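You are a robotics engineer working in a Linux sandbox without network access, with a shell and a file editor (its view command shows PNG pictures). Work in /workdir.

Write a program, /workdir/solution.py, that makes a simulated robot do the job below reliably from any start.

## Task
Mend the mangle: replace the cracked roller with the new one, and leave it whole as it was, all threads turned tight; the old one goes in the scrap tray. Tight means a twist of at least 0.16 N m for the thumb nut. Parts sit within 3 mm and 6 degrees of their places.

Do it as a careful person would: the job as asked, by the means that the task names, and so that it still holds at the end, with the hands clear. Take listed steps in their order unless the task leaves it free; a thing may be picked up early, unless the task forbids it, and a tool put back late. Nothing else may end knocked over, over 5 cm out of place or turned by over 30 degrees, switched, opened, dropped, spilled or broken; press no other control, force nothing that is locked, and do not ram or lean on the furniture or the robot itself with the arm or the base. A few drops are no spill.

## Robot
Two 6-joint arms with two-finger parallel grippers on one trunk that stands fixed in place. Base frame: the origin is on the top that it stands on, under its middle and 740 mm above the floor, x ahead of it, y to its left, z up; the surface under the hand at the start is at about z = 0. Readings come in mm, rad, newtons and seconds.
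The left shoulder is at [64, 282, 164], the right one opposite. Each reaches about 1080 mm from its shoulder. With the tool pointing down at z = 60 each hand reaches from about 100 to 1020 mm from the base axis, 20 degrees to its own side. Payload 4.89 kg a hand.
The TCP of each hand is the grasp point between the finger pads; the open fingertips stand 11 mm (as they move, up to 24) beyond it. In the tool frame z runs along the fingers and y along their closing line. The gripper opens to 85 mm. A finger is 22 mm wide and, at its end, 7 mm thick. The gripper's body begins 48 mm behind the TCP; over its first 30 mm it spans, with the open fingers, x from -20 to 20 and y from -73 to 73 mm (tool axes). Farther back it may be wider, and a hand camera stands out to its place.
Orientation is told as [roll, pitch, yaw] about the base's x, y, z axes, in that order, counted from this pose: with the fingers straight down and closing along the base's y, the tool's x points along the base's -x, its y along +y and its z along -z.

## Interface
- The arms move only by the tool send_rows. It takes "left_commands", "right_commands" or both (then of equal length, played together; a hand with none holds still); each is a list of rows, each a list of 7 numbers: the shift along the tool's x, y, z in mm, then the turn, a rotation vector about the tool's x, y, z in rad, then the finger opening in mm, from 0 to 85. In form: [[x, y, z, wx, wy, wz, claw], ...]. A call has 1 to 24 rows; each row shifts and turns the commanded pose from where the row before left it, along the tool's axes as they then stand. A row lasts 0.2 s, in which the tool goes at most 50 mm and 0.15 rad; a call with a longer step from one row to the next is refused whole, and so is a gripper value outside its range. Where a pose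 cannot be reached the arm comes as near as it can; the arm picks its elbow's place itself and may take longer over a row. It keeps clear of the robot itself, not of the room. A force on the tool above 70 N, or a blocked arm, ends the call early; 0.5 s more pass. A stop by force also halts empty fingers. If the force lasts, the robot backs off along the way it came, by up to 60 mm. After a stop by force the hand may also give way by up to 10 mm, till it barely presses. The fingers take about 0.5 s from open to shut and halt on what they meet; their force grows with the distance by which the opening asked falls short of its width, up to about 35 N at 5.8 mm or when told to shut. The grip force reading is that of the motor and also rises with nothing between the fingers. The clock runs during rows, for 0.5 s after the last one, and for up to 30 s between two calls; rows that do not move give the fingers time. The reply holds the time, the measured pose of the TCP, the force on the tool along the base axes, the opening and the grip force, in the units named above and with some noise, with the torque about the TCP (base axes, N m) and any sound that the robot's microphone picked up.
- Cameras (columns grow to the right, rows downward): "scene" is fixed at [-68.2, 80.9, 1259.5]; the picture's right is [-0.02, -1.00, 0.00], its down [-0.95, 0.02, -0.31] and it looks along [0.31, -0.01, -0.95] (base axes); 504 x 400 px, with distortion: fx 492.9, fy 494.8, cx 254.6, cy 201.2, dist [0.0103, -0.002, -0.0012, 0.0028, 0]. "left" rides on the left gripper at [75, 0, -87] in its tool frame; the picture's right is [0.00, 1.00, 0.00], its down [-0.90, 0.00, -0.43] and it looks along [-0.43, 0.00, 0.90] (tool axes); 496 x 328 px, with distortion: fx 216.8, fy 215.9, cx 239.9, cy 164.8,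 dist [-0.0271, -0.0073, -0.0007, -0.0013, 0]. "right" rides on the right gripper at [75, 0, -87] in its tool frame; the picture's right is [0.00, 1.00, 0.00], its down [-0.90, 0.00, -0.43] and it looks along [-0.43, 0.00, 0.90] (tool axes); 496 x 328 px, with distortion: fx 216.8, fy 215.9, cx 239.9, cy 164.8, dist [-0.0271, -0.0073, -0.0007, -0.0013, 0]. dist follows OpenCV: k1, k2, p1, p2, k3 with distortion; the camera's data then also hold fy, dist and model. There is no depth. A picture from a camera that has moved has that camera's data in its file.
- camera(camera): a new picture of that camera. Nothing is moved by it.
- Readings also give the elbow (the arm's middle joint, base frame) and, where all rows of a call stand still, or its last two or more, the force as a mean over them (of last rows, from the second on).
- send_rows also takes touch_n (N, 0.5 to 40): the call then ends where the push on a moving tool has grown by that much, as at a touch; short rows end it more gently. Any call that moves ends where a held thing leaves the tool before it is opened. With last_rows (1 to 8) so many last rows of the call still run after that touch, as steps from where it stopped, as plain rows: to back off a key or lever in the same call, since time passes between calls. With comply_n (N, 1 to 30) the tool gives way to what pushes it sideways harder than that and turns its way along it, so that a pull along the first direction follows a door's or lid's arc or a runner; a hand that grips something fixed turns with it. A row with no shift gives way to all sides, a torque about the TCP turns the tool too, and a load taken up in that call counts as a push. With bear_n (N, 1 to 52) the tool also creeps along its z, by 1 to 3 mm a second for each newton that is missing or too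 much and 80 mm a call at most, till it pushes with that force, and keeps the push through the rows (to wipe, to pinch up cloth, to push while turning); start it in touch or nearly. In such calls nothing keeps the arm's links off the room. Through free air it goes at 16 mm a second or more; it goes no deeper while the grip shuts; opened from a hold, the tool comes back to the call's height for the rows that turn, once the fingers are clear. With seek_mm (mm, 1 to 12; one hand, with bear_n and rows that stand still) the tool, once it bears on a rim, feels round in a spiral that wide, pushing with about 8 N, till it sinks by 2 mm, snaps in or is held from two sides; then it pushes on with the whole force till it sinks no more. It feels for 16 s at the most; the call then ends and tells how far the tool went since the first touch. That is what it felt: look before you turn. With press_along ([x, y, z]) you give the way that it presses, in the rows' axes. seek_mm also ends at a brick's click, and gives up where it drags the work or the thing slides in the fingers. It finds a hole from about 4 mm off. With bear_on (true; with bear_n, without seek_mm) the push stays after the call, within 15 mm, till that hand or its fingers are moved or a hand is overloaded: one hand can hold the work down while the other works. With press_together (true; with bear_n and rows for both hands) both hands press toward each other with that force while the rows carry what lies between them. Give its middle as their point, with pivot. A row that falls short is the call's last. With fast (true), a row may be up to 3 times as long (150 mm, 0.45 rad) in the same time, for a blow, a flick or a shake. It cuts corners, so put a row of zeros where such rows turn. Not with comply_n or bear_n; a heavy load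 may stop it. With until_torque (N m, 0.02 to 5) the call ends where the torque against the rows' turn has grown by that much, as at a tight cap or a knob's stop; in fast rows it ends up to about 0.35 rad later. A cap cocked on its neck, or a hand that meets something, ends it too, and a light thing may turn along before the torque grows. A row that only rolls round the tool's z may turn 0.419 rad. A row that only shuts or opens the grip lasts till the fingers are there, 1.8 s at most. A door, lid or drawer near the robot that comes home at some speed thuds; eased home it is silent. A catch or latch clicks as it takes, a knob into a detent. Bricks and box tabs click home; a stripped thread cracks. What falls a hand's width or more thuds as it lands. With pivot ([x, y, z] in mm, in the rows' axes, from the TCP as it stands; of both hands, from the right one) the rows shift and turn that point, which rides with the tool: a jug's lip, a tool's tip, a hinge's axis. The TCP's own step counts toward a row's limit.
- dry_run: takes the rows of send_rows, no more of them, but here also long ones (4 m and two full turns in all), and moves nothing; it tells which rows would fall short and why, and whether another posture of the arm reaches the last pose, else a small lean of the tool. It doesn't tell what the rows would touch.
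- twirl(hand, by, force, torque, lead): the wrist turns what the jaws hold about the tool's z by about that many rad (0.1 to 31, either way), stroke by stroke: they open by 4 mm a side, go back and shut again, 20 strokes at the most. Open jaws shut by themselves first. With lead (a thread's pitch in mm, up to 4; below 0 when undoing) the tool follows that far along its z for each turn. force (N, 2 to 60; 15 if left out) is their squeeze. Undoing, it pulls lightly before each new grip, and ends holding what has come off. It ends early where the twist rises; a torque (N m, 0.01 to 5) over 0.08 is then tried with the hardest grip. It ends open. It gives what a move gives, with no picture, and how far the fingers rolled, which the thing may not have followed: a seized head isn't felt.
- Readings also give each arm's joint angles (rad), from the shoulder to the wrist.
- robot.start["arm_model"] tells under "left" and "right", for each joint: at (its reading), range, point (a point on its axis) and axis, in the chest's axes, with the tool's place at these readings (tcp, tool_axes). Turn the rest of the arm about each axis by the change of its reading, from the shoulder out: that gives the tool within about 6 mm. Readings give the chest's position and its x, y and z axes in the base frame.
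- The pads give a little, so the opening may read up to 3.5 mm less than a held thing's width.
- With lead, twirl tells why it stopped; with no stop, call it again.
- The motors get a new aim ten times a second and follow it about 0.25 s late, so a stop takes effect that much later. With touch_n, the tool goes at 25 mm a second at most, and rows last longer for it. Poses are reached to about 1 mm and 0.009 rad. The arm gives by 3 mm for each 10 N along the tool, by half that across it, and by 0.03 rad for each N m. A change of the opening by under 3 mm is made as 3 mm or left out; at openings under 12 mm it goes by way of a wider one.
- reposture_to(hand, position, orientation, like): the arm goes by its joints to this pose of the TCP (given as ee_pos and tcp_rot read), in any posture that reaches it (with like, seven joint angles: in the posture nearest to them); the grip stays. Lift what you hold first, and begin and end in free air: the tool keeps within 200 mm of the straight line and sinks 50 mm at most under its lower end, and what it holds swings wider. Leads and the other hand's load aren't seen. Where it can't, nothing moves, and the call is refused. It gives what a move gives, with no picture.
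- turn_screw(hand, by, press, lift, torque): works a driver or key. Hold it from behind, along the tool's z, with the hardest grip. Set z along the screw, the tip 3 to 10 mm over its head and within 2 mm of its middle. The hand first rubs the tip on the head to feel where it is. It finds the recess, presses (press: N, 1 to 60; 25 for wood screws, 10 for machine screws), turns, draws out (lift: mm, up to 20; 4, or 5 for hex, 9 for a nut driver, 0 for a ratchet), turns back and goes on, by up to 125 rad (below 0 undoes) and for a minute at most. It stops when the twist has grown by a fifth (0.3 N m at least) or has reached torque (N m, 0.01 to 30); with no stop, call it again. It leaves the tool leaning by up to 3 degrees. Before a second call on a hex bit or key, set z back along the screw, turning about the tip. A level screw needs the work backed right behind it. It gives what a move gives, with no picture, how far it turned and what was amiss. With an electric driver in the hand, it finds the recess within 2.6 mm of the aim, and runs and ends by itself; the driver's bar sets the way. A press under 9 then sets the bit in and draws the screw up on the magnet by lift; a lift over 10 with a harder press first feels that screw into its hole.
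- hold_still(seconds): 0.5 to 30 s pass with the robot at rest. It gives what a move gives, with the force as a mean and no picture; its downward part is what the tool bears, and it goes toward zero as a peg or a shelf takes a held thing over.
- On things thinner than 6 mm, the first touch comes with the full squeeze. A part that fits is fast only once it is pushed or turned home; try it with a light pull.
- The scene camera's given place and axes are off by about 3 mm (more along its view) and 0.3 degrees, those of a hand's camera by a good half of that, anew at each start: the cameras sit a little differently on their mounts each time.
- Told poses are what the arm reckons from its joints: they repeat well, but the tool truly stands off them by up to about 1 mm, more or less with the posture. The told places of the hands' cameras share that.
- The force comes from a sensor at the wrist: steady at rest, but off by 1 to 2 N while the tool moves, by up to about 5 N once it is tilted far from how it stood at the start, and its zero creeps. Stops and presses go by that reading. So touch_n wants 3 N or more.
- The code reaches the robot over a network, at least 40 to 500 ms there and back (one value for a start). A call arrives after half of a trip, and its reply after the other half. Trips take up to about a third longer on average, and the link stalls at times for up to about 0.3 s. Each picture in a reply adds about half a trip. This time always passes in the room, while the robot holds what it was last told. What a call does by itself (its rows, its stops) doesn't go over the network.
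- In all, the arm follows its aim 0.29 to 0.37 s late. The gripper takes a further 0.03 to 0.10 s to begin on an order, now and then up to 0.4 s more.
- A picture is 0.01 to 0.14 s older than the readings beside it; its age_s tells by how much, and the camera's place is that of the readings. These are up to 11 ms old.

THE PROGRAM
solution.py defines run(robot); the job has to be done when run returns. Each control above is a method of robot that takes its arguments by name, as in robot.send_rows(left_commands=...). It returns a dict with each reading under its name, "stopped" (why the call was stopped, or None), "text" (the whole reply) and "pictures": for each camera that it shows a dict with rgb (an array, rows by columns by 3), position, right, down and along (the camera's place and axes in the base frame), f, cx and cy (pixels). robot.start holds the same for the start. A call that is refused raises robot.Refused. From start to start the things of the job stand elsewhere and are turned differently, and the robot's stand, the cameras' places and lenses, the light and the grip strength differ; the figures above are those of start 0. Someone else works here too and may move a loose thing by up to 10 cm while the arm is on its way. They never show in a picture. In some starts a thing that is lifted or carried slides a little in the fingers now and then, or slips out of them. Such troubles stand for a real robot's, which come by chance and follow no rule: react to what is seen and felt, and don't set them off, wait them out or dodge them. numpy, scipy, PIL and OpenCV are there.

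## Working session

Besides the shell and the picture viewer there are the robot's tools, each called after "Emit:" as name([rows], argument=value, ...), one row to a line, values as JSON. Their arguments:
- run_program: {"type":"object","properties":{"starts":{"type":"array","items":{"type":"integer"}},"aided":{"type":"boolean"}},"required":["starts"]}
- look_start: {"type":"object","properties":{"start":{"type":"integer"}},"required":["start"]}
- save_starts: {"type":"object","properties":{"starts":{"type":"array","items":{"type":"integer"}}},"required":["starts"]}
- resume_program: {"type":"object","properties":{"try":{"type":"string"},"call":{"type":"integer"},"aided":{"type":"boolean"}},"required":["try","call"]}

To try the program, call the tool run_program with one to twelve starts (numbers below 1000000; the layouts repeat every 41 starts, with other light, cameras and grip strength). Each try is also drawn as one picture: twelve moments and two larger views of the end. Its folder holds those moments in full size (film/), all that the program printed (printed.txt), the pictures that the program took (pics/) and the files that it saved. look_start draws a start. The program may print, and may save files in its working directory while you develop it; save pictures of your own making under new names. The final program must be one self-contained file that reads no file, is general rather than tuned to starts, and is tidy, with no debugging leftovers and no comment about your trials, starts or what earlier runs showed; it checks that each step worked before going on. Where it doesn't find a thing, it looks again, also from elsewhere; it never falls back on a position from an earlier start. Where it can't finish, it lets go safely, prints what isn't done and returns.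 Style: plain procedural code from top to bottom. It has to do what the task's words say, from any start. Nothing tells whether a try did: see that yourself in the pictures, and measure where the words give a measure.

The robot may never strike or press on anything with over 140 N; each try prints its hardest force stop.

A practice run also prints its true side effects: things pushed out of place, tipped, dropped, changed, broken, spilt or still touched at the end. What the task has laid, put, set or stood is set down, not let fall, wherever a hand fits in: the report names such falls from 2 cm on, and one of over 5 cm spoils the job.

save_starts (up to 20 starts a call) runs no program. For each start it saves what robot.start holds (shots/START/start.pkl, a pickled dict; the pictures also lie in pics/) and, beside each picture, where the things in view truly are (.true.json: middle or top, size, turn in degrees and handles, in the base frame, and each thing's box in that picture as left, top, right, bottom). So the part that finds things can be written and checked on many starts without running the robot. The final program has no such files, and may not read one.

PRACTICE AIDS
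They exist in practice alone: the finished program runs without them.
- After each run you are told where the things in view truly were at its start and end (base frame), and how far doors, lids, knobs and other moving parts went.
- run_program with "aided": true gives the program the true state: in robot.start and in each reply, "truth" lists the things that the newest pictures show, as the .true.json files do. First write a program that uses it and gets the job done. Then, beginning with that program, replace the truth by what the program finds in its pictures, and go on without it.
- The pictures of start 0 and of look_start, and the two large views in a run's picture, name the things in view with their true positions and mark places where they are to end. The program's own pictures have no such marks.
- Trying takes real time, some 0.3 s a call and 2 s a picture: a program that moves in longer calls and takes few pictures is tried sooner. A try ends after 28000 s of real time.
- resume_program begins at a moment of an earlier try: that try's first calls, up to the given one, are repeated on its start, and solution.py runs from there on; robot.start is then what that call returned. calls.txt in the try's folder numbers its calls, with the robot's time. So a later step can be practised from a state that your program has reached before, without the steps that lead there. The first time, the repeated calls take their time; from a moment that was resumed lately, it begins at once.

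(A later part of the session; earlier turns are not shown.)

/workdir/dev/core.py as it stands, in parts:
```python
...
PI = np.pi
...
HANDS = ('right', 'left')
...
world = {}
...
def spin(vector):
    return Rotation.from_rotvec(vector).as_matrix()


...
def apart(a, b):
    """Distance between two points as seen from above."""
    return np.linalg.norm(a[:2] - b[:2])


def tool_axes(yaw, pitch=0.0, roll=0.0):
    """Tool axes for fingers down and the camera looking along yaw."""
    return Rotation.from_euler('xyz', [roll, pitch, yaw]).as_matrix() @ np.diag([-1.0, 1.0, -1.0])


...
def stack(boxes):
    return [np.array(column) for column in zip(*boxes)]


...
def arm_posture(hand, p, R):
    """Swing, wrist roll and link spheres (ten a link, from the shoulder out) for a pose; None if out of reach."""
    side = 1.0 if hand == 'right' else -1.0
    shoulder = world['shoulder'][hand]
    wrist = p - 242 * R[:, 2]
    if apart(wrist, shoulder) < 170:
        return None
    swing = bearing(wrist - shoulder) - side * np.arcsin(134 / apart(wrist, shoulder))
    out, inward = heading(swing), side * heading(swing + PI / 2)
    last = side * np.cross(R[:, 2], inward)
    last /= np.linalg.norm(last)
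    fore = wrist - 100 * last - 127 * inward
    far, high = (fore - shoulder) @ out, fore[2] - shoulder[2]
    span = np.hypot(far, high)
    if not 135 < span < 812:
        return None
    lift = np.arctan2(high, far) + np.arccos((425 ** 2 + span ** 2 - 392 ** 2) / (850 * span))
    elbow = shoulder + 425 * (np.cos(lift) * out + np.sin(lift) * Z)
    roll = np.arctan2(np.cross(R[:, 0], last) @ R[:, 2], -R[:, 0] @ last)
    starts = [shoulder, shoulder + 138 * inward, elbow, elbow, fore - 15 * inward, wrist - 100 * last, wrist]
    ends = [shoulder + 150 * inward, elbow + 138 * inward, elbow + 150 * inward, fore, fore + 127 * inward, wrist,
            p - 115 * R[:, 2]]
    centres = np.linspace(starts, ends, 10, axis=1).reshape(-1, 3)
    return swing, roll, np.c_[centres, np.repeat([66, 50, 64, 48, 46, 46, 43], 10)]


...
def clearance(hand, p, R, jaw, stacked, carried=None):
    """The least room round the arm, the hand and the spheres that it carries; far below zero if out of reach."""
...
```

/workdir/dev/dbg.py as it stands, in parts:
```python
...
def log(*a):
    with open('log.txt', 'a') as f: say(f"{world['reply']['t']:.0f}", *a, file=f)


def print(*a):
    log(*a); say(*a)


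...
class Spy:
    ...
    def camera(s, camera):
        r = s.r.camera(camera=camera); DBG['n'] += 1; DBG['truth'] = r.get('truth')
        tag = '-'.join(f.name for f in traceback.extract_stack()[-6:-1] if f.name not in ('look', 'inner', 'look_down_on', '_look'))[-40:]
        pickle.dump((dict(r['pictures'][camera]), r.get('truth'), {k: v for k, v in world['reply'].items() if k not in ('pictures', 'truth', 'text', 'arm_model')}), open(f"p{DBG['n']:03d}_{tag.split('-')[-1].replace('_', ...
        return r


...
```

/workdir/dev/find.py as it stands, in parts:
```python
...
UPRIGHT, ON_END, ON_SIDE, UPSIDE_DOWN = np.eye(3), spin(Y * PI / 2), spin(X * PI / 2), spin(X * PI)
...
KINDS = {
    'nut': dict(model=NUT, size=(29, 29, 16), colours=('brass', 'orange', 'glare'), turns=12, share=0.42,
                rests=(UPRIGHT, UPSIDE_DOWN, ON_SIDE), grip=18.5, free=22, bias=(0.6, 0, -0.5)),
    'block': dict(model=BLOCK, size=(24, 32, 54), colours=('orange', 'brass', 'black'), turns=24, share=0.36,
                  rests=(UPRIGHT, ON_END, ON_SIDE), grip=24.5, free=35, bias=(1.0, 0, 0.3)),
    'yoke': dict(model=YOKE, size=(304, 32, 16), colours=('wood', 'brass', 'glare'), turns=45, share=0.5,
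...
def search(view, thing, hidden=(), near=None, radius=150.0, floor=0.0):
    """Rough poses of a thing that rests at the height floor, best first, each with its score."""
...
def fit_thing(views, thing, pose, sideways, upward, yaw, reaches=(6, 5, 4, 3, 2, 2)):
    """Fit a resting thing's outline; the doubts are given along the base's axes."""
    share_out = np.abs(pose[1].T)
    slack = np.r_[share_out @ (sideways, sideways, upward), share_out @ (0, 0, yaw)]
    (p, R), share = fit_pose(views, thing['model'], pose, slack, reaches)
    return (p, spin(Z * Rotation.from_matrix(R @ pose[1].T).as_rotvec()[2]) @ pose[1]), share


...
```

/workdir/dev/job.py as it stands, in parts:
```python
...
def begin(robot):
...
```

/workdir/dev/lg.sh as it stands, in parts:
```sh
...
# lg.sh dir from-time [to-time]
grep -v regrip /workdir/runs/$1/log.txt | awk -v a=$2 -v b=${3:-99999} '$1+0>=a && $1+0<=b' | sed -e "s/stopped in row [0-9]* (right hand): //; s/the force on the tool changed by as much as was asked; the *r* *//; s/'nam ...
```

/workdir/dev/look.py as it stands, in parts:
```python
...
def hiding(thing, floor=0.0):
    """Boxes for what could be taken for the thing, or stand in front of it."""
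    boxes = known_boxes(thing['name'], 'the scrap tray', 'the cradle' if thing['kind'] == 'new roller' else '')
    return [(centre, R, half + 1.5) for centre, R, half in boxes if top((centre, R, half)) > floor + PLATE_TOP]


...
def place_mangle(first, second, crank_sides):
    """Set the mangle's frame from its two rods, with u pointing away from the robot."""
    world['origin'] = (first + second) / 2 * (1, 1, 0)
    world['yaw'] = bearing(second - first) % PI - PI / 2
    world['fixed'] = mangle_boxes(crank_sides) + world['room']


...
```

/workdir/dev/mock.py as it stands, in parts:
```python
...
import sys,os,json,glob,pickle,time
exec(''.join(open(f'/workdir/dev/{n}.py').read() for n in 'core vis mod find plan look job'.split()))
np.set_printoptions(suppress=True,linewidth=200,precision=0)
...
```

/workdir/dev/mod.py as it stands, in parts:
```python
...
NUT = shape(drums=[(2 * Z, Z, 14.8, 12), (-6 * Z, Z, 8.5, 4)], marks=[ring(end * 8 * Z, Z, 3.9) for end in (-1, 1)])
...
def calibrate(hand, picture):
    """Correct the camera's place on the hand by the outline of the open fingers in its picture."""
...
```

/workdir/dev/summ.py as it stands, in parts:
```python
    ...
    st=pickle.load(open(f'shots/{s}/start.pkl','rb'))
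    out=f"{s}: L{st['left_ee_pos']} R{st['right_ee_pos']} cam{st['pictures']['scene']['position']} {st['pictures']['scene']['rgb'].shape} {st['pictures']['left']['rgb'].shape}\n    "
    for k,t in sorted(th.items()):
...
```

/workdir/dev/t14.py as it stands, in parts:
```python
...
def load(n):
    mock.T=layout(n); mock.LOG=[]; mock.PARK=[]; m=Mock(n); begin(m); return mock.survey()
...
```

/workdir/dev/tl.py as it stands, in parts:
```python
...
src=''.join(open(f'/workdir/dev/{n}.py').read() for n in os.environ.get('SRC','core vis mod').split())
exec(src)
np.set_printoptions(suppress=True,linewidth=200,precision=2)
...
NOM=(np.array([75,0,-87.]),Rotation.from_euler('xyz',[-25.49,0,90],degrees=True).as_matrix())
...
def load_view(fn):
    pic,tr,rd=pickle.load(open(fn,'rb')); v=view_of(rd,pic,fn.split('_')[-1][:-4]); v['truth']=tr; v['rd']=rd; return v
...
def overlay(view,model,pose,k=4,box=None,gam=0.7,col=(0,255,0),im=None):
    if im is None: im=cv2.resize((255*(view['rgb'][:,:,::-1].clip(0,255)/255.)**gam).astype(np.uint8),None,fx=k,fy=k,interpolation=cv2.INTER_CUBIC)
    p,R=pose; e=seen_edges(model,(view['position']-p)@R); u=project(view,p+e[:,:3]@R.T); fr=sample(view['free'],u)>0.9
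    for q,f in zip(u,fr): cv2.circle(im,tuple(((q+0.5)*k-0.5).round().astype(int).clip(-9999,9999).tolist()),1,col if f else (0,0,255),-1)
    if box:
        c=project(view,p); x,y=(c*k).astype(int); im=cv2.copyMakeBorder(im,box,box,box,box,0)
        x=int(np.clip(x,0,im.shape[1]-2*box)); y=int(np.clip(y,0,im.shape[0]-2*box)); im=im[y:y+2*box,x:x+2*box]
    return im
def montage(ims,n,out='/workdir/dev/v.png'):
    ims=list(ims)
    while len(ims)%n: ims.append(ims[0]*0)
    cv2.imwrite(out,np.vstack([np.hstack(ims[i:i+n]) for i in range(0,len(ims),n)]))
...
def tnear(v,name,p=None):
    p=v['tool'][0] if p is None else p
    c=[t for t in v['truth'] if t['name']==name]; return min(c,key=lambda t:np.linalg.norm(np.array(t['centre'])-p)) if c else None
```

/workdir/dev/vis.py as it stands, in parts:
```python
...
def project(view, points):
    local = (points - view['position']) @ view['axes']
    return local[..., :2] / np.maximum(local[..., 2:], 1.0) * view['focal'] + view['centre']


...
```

```bash
cd /workdir/runs && for d in 018_start4 018_start32 018_start37; do grep -v regrip $d/log.txt | grep -B3 -A3 "take p.* False" | sed -e "s/stopped in row [0-9]* (right hand): //; s/\.0\([],]\)/\1/g; s/  */ /g; s/the //g" | cut -c1-210; echo; done; grep -v regrip 018_start1/log.txt | grep -B4 -A3 seek_mm | sed -e "s/stopped in row [0-9]* (right hand): //; s/\.0\([],]\)/\1/g; s/  */ /g; s/the //g" | cut -c1-210; grep -h "hold p" 018_start*/log.txt | grep -E "nut|block" | sed 's/.*hold p[0-9]* //; s/tilt.*err/e/; s/  */ /g' | sort | paste - - - 
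```

```text
458 == bring new roller seat
466 sight p10 new roller [332.4 318.9 10. ] -> [330.3 319.1 20.1] yaw 120.3 up [0. 0. 1.] | err [-0.7 1.1 -0.9] tyaw 120.0 tilt 0 0.4s
466 plan new roller seat right [324.1 332.9 28.2] [-11.5 0. -59.7] jaw 58 off [-15. -0. 8.2] way [[0, 0, 45]] 0.1s
472 take p11 False [330.3 319.1 20.1] yaw 120.3 up [0. 0. 1.] | err [-44.7 30.1 -0.9] tyaw 136.0 tilt 92 r [331.4, 337.3, 72.4] [-0.201, 0.002, -1.037] F[0.3, 0.7, -0] T[-0.04, 0.02, 0.01] op 58.0 
478 sight p12 new roller [330.3 319.1 10. ] -> [374.8 289.4 20.5] yaw 136.2 up [0. 0. 1.] | err [-0.2 0.4 -0.5] tyaw 136.0 tilt 92 0.3s
484 sight p13 new roller [374.8 289.4 20.5] -> [374.5 290. 20.6] yaw 136.3 up [0. 0. 1.] | err [-0.5 1. -0.4] tyaw 136.0 tilt 92 0.4s
484 plan new roller seat right [374.5 290. 28.6] [ 0. 0. -43.7] jaw 58 off [0. 0. 8.] way [[0, 0, 45]] 0.0s

646 == bring yoke seat
651 sight p22 yoke [473.7 -58.9 10. ] -> [474.1 -58.7 5.7] yaw 89.0 up [0. 0. 1.] | err [ 0.1 2.3 -2.3] tyaw -91.0 tilt 0 0.7s
651 plan yoke seat right [474.1 -58.7 23.5] [ 0. 0. 89.] jaw 48 off [ 0. 0. 17.8] way [[0, 0, 45]] 0.0s
661 take p23 False [474.1 -58.7 5.7] yaw 89.0 up [0. 0. 1.] | err [ 56.1 -43.7 -2.3] tyaw -91.0 tilt 0 r [474.9, -58.3, 68.7] [0.004, -0.002, 1.555] F[0.2, -0.2, 0.6] T[0.04, 0.06, -0.01] op 48.0 
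666 sight p24 yoke [474.1 -58.7 10. ] -> [418.1 -14.7 7.1] yaw 88.5 up [0. 0. 1.] | err [ 0.1 0.3 -0.9] tyaw -91.0 tilt 0 0.7s
671 sight p25 yoke [418.1 -14.7 7.1] -> [417.8 -13.7 5.1] yaw 88.5 up [0. 0. 1.] | err [-0.2 1.3 -2.9] tyaw -91.0 tilt 0 0.8s
671 plan yoke seat right [417.8 -13.7 22.8] [ 0. 0. 88.5] jaw 48 off [ 0. 0. 17.8] way [[0, 0, 45]] 0.0s

842 == bring left nut seat
848 sight p28 left nut [470.4 137.5 10. ] -> [470.1 137.4 8. ] yaw 79.0 up [0. 0. 1.] | err [ 1.1 0.4 -0. ] tyaw 68.0 tilt 0 0.2s
848 plan left nut seat right [470.1 137.4 26.5] [ 0. 0. -11.] jaw 45 off [ 0. 0. 18.5] way [[0, 0, 45]] 0.0s
863 take p29 False [470. 137.6 8. ] yaw 79.0 up [0. 0. 1.] | err [ 1. 0.6 -0. ] tyaw 68.0 tilt 0 r [469.7, 137.6, 71.7] [-0.004, -0.005, -0.189] F[0.4, -0.2, -0.5] T[0.03, 0.05, -0.02] op 44.8 
869 sight p30 left nut [470. 137.6 10. ] -> [491.3 66.3 8. ] yaw 59.8 up [0. 0. 1.] | err [ 1.3 0.3 -0. ] tyaw 70.0 tilt 0 0.3s
873 sight p31 left nut [491.3 66.3 8. ] -> [491.5 66.3 8. ] yaw 97.5 up [0. 0. 1.] | err [ 1.5 0.3 -0. ] tyaw 70.0 tilt 0 0.2s
873 plan left nut seat right [491.5 66.3 26.5] [ 0. 0. 67.5] jaw 45 off [ 0. 0. 18.5] way [[0, 0, 45]] 0.0s

605 take p20 True [ 590.2 -382.1 7.7] yaw 90.2 up [0. 0. 1.] | err [ 0.2 0.9 -0.3] tyaw -90.0 tilt 0 r [590.2, -381.5, 71] [-0.003, 0.002, 1.571] F[0.4, -0.5, -1.2] T[0.08, 0.06, -0.02] op 32.0 
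613 hold p21 yoke [-0. 0. 17.8] tilt [-0. -0.1 0.1] err [-1.5 0.8 0.6]
619 STOP {'touch_n': 8} force on tool changed by as much as was asked; r [349, -249.6, 227] [0.004, 0, 1.576] F[-0.2, 0.4, 1.2] T[-0.08, -0.01, 0.02] op 32.0 
619 hold p22 yoke [ 0. 0. 17.5] tilt [-0. 0.2 0. ] err [-1.4 0.1 -0.5]
623 STOP {'bear_n': 10, 'seek_mm': 4} it sank and bears again, or is held from two sides; com r [349, -249.2, 218.5] [-0.005, 0.004, 1.573] F[-0.7, -0, 6.2] T[0.03, -0.14, 0] op 32.0 
623 TEXT d in row 2 (right hand): it sank and bears again, or is held from two sides; commanded pose is now measured one
623 fit_in True [0.5 0.6 0. ]
626 == bring right nut seat
block [ 0.3 0.1 26.8] e [0.1 0.5 2.1]	block [ 0.4 0. 29.2] e [0.3 0.6 0.6]	block [ 0.5 -0. 25. ] e [ 0.2 -0.5 0.4]
block [ 0.6 0.1 26.8] e [-0.5 0.4 2.3]	block [ 1.1 0. 25.6] e [-0. -0.8 1.4]	block [-0.6 -0. 25.3] e [-0.8 -0. 0.2]
block [-0.7 -0. 25.6] e [0.1 0.1 0.2]	block [-1. 0.1 23.8] e [ 0.8 -0.4 -0.6]	block [-1. 0.1 24.4] e [0.1 0.2 0.6]
block [-1. 0.1 24.9] e [ 0.2 -0.4 -0.2]	block [-1. 0.1 25.1] e [-1. -0.2 0.3]	block [-1.1 0. 25.1] e [-0.5 0.3 -0.3]
block [-1.2 -0. 24.2] e [-0.5 -0.2 0.4]	block [-1.3 -0. 25.4] e [-1.3 0.2 1.5]	block [-1.3 -0. 30.8] e [-0.9 0.4 0.6]
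block [-1.3 0.1 24.7] e [0.2 0.4 0.4]	block [-1.4 -0. 24.7] e [0.6 0.1 0.4]	block [-1.4 0.1 25.4] e [0.2 0.4 0.8]
block [-1.5 0. 25.3] e [-0.2 -0.4 0.1]	block [-1.8 -0.1 26.9] e [-1. 0.1 0.8]	block [-1.8 0. 25.9] e [-1. 0.2 1.3]
block [-2.2 -0. 25.5] e [-0.2 -0.5 1.2]	nut [ 0.1 0. 18.6] e [-0.5 -0.1 -0.3]	nut [ 0.1 0. 19.4] e [-0.4 -0.4 0.9]
nut [ 0.2 -0. 17.7] e [ 0.3 0.7 -0.5]	nut [ 0.2 0. 18.8] e [-0.1 0.1 -0.5]	nut [ 0.2 0.1 18. ] e [ 0.4 -0. -0.3]
nut [ 0.3 0. 18. ] e [ 0. -0.4 -0.7]	nut [ 0.4 0. 17.9] e [ 0.4 1. -1.4]	nut [ 0.4 0.1 17.4] e [ 0.1 0.5 -1.4]
nut [ 0.5 0. 17.9] e [ 0.1 -0.6 -0.5]	nut [ 0.5 0.1 18.3] e [-0.3 -0.3 -0.3]	nut [ 0.7 -0. 17.9] e [ 0.1 -0.1 -0.6]
nut [ 0.7 0.1 17.9] e [ 0.3 0.5 -0.6]	nut [-0.1 0. 17.7] e [ 0.1 -0.3 -0.2]	nut [-0.1 0.1 18.2] e [ 0.5 0.5 -0.2]
nut [-0.3 0. 18. ] e [ 0.6 -0. 0.3]	nut [-0.4 0. 18.4] e [-0.2 -0.4 0. ]	nut [-0.6 0. 17.4] e [-0.8 -0.4 0.1]
nut [-0.7 0. 18.9] e [ 0.4 0.1 -0.2]	nut [-0.8 0. 17.6] e [-0.4 0.4 -0.2]	
```

```bash
cd /workdir/dev && cat > t19.py <<'EOF'
import os; os.environ['SRC']='core vis mod find plan look job'
exec(open('tl.py').read().replace("exec(src)","exec(src.replace('    if not 135 < span < 812:','    world[\"sp\"]=(apart(wrist,shoulder),far,high,span)\\n    if not 135 < span < 812:'))"))
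class Rb: start=pickle.load(open('/workdir/shots/30/start.pkl','rb'))
begin(Rb)
print(world['shoulder'], [np.round(r,2).tolist() for r in Rb.start['arm_model']['right']['range']])
for z in (26,39,72):
    a=arm_posture('right',np.array([230,-251.,z]),tool_axes(0)); print(z,np.round(world['sp']), clearance('right',np.array([230,-251.,z]),tool_axes(0),45,stack(world['fixed'])))
pic,tr,rd=pickle.load(open('/workdir/runs/018_start30/p028_take_right.pkl','rb')); print(rd['right_joint angles'],rd['right_ee_pos'],rd['right_elbow'])
EOF
python3 t19.py
```

```text
{'right': array([  60. , -420. ,  163.9]), 'left': array([ 60. , 420. , 163.9])} [[-2.97, 2.97], [-1.66, 1.95], [0.0, 0.0], [0.03, 2.86], [-1.15, 4.76], [-2.97, 2.97], [-3.05, 3.05]]
26 [240.  99. 104. 143.] 12.55294028110734
39 [240.  99. 117. 153.] 16.421677975800094
72 [240.  99. 150. 180.] 14.654879910213978
[0.187, -0.595, 0.0, 2.707, 2.112, 1.567, 0.236] [229.4, -250.9, 71.9] [-174.9, -457.1, 515.9]
```

```bash
cd /workdir/dev && cat > t20.py <<'EOF'
import os,re; os.environ['SRC']='core vis mod find plan look'
exec(open('tl.py').read())
world['table']=np.array([[128,-1000],[800,1000.]])
def cal(d):
    world['mount']={h:NOM for h in HANDS}
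    for f in sorted(glob.glob(d+'/p00[12]_survey*.pkl')):
        pic,tr,rd=pickle.load(open(f,'rb')); calibrate(f.split('_')[-1][:-4],pic)
if __name__=='__main__':
 th=KINDS['nut']
 for d in sorted(glob.glob('/workdir/runs/018*')):
    cal(d); L=open(d+'/log.txt').read().split('\n'); last=None
    for l in L:
        m=re.search(r'sight p(\d+) the \w+ nut',l)
        if m: last=int(m[1])
        m=re.search(r'take p(\d+) True \[',l)
        if m and last and int(m[1])==last+1:
            a,b=[load_view(glob.glob(f'{d}/p{k:03d}*.pkl')[0]) for k in (last,last+1)]
            t=tnear(b,'thumb nut'); c=np.array(t['centre'],float); out=[]
            if t['tilt']<45: H=[(c*(1,1,0)+8*Z,R) for R in (UPRIGHT,UPSIDE_DOWN)]
            else:
                r=[x for x in search(b,th,(),c,30) if abs(x[1][1][2,2])<0.5][0][1]; H=[r,(r[0],spin(PI*Z)@r[1])]
            for vs in ([a],[b],[a,b]):
                fs=[fit_thing(vs,th,h,6,0,0.3) for h in H]
                if t['tilt']>45: fs.sort(key=lambda f:np.linalg.norm(f[0][0]-c))
                out.append(f"{fs[0][1]:.2f}/{fs[1][1]:.2f}"+(f"({np.linalg.norm(fs[0][0][0]-c):.1f},{np.linalg.norm(fs[1][0][0]-c):.1f})" if t['tilt']>45 else ''))
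            print(d[-7:],last,t['tilt'],*out)
EOF
python3 t20.py
```

```text
_start1 23 0 0.77/0.45 0.72/0.30 0.72/0.38
_start1 26 0 0.61/0.38 0.63/0.27 0.60/0.31
_start1 28 0 0.68/0.42 0.68/0.28 0.68/0.35
start14 22 0 0.62/0.38 0.61/0.26 0.60/0.32
start14 25 0 0.69/0.40 0.65/0.27 0.67/0.33
start14 27 90 0.36/0.34(2.9,4.2) 0.42/0.29(0.8,1.0) 0.42/0.36(0.8,3.9)
start14 29 90 0.42/0.32(0.6,3.9) 0.19/0.46(2.1,4.2) 0.42/0.39(0.6,4.2)
start14 31 90 0.43/0.32(1.3,3.9) 0.44/0.46(0.7,4.1) 0.41/0.37(0.7,4.3)
start14 33 90 0.38/0.25(0.5,1.8) 0.20/0.45(2.3,4.1) 0.41/0.35(0.6,4.3)
start14 37 90 0.45/0.28(0.6,1.8) 0.63/0.34(0.8,3.5) 0.48/0.33(0.7,3.7)
start14 39 90 0.43/0.35(0.9,4.0) 0.59/0.32(0.9,4.6) 0.50/0.32(0.9,4.4)
start14 41 90 0.41/0.36(0.5,3.6) 0.51/0.50(0.6,4.4) 0.46/0.41(0.5,4.1)
start14 43 90 0.38/0.29(0.6,1.1) 0.19/0.46(2.0,3.7) 0.40/0.34(0.6,3.9)
start14 45 90 0.38/0.32(0.5,4.3) 0.42/0.45(0.6,4.2) 0.40/0.37(0.6,4.2)
start14 49 90 0.28/0.48(0.9,1.6) 0.59/0.32(0.8,3.8) 0.51/0.31(0.8,3.6)
start32 28 0 0.75/0.44 0.67/0.31 0.70/0.37
start32 31 0 0.77/0.45 0.70/0.31 0.73/0.38
start33 24 0 0.78/0.47 0.68/0.32 0.72/0.39
start33 27 0 0.81/0.48 0.75/0.31 0.78/0.40
start37 25 0 0.78/0.45 0.66/0.32 0.71/0.39
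start37 31 0 0.70/0.43 0.62/0.29 0.65/0.35
start39 22 0 0.44/0.28 0.62/0.26 0.53/0.27
start39 25 0 0.48/0.32 0.60/0.26 0.54/0.29
_start4 25 0 0.60/0.37 0.67/0.30 0.63/0.33
_start4 28 0 0.79/0.46 0.65/0.30 0.72/0.38
start40 24 0 0.67/0.39 0.67/0.32 0.67/0.35
start40 27 0 0.50/0.32 0.64/0.29 0.56/0.30
_start7 22 0 0.74/0.44 0.67/0.33 0.67/0.37
_start7 25 0 0.77/0.45 0.69/0.30 0.73/0.37
_start9 23 0 0.59/0.36 0.69/0.30 0.61/0.33
_start9 26 0 0.61/0.38 0.70/0.30 0.64/0.34
```

```bash
cd /workdir/dev && cat > t21.py <<'EOF'
exec(open('t20.py').read().split("if __name__")[0])
d='/workdir/runs/018_start14'; cal(d); th=KINDS['nut']
v=load_view(glob.glob(d+'/p025*')[0]); c=np.array([441,-105,8.])
for sc,pose in search(v,th,(),c,150):
    q,sh=fit_thing([v],th,pose,6,0,0.3); print(round(sc,2),pose[0],pose[1][:,2],'->',q[0],round(sh,2))
ims=[overlay(v,NUT,(c,UPRIGHT),6,200)]
for k in (27,28,29,30,31,32,33):
    v=load_view(glob.glob(d+f'/p0{k}*')[0]); t=tnear(v,'thumb nut'); x,y=project(v,np.array(t['centre'],float)).astype(int)
    ims.append(cv2.resize(v['rgb'][max(y-33,0):y+34,max(x-33,0):x+34,::-1].clip(0,255).astype(np.uint8),(400,400),interpolation=cv2.INTER_CUBIC))
montage(ims,4)
EOF
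python3 t21.py
```

```text
0.9 [ 441.47 -103.87   14.5 ] [0.7  0.72 0.  ] -> [444.1  -99.49  14.5 ] 0.28
0.8 [ 438.11 -104.56    8.  ] [-0. -0. -1.] -> [ 438.74 -104.68    8.  ] 0.4
0.8 [ 438.11 -104.56    8.  ] [0. 0. 1.] -> [ 439.38 -104.83    8.  ] 0.69
0.7 [ 301.01 -121.07   14.5 ] [0.99 0.1  0.  ] -> [ 303.42 -127.44   14.5 ] 0.18
0.64 [ 304.87 -111.58   14.5 ] [0.74 0.67 0.  ] -> [ 307.81 -112.34   14.5 ] 0.07
0.63 [ 296.04 -122.28    8.  ] [0. 0. 1.] -> [ 301.84 -128.09    8.  ] 0.16
0.63 [ 296.04 -122.28    8.  ] [ 0. -0. -1.] -> [ 303.39 -128.64    8.  ] 0.11
0.58 [ 299.75 -108.68    8.  ] [0. 0. 1.] -> [ 303.41 -102.12    8.  ] 0.08
0.58 [ 299.75 -108.68    8.  ] [ 0. -0. -1.] -> [ 304.17 -111.      8.  ] 0.05Traceback (most recent call last):
  File "/workdir/dev/t21.py", line 9, in <module>
    ims.append(cv2.resize(v['rgb'][max(y-33,0):y+34,max(x-33,0):x+34,::-1].clip(0,255).astype(np.uint8),(400,400),interpolation=cv2.INTER_CUBIC))
               ~~~~~~~~~~^^^^^^^^^^^^^^^^^^^^^^^^^^^^^^^^^^^^^^^^^^^^^^^^^^^^^^^^^^^^^^^^^^^^^^^^^^^^^^^^^^^^^^^^^^^^^^^^^^^^^^^^^^^^^^^^^^^^^^^
cv2.error: OpenCV(4.12.0) /io/opencv/modules/imgproc/src/resize.cpp:4208: error: (-215:Assertion failed) !ssize.empty() in function 'resize'
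```

View /workdir/dev/v.png

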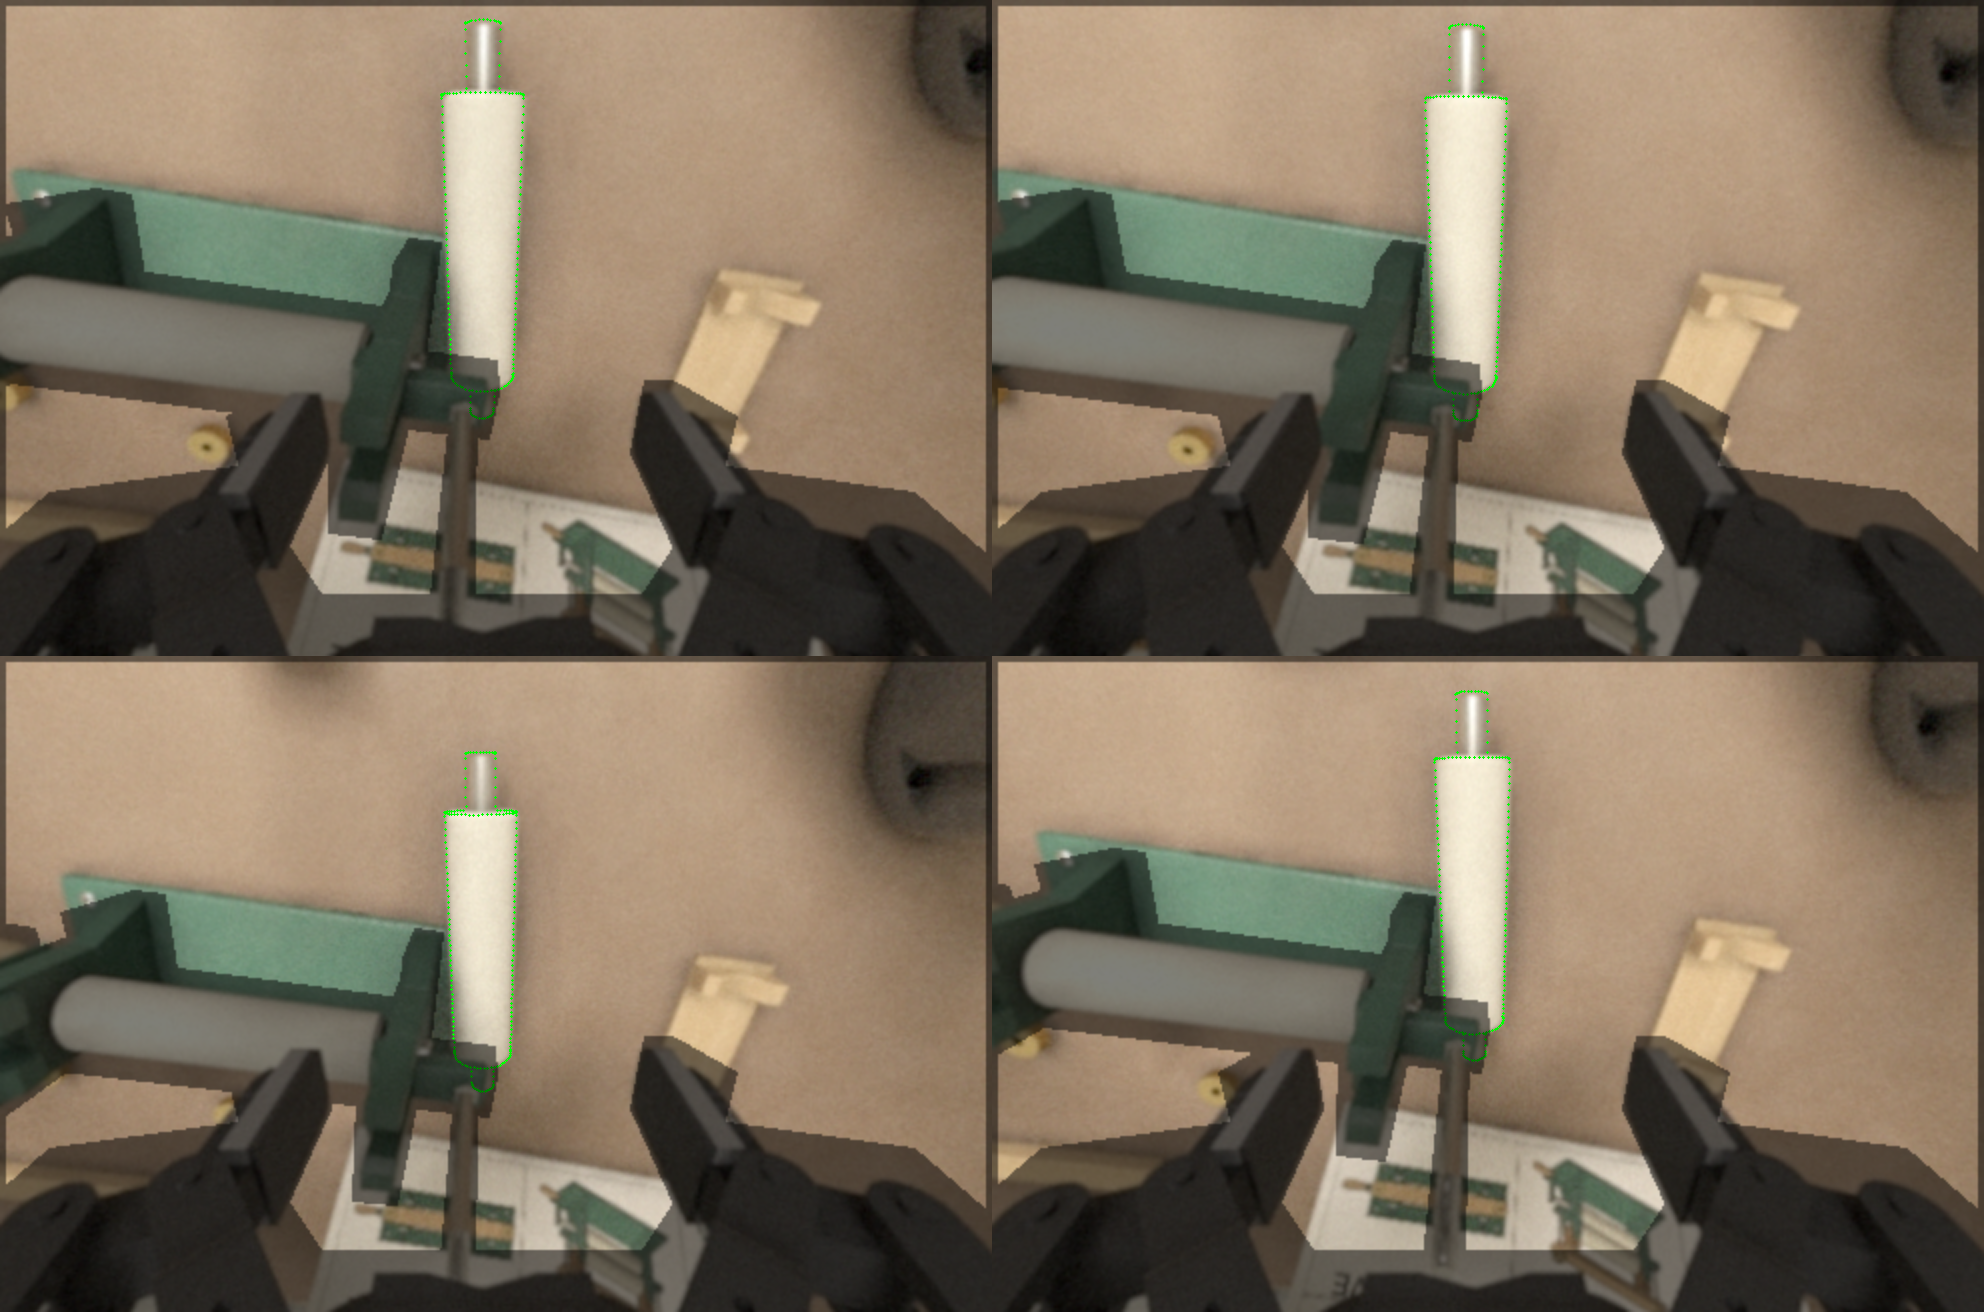

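```bash
cd /workdir/dev && cat > t21.py <<'EOF'
exec(open('t20.py').read().split("if __name__")[0])
d='/workdir/runs/018_start14'; cal(d); th=dict(KINDS['nut'],kind='nut',name='n')
world['room']=[]; world['things']=[]; place_mangle(np.array([298,-187,0.]),np.array([298,87,0.]),(-1,))
v=load_view(glob.glob(d+'/p025*')[0]); c=np.array([439.8,-105,10.])
for sc,pose in search(v,th,hiding(th),c,150):
    q,sh=fit_thing([v],th,pose,6,0,0.3); print(round(sc,3),pose[0],pose[1][:,2],'->',q[0],round(sh,2))
ims=[overlay(v,NUT,(np.array([439.4,-104.8,8]),UPRIGHT),5,150)]
for k in (27,28,29,30,31,32,33):
    v=load_view(glob.glob(d+f'/p0{k}*')[0]); t=tnear(v,'thumb nut',np.array([470,-134,10])); x,y=project(v,np.array(t['centre'],float)).astype(int)
    ims.append(cv2.resize(v['rgb'][max(y-30,0):y+30,max(x-30,0):x+30,::-1].clip(0,255).astype(np.uint8),(300,300),interpolation=cv2.INTER_CUBIC))
montage(ims,4)
EOF
python3 t21.py
```

```text
0.902 [ 441.47 -103.87   14.5 ] [0.7  0.72 0.  ] -> [444.1  -99.49  14.5 ] 0.28
0.867 [ 301.23 -118.72   14.5 ] [0.99 0.1  0.  ] -> [ 303.55 -127.38   14.5 ] 0.18
0.822 [ 296.77 -119.14    8.  ] [ 0. -0. -1.] -> [ 303.26 -128.49    8.  ] 0.11
0.821 [ 296.77 -119.38    8.  ] [0. 0. 1.] -> [ 302.5  -127.89    8.  ] 0.16
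0.82 [ 296.35 -119.62    8.  ] [ 0. -0. -1.] -> [ 302.82 -128.63    8.  ] 0.11
0.82 [ 296.35 -119.62    8.  ] [0. 0. 1.] -> [ 302.2  -127.94    8.  ] 0.17
0.799 [ 438.11 -104.56    8.  ] [-0. -0. -1.] -> [ 438.74 -104.68    8.  ] 0.4
0.799 [ 438.11 -104.56    8.  ] [0. 0. 1.] -> [ 439.38 -104.83    8.  ] 0.69
0.786 [ 299.82 -114.76   14.5 ] [ 0.7  -0.72  0.  ] -> [ 300.66 -114.8    14.5 ] 0.04
```

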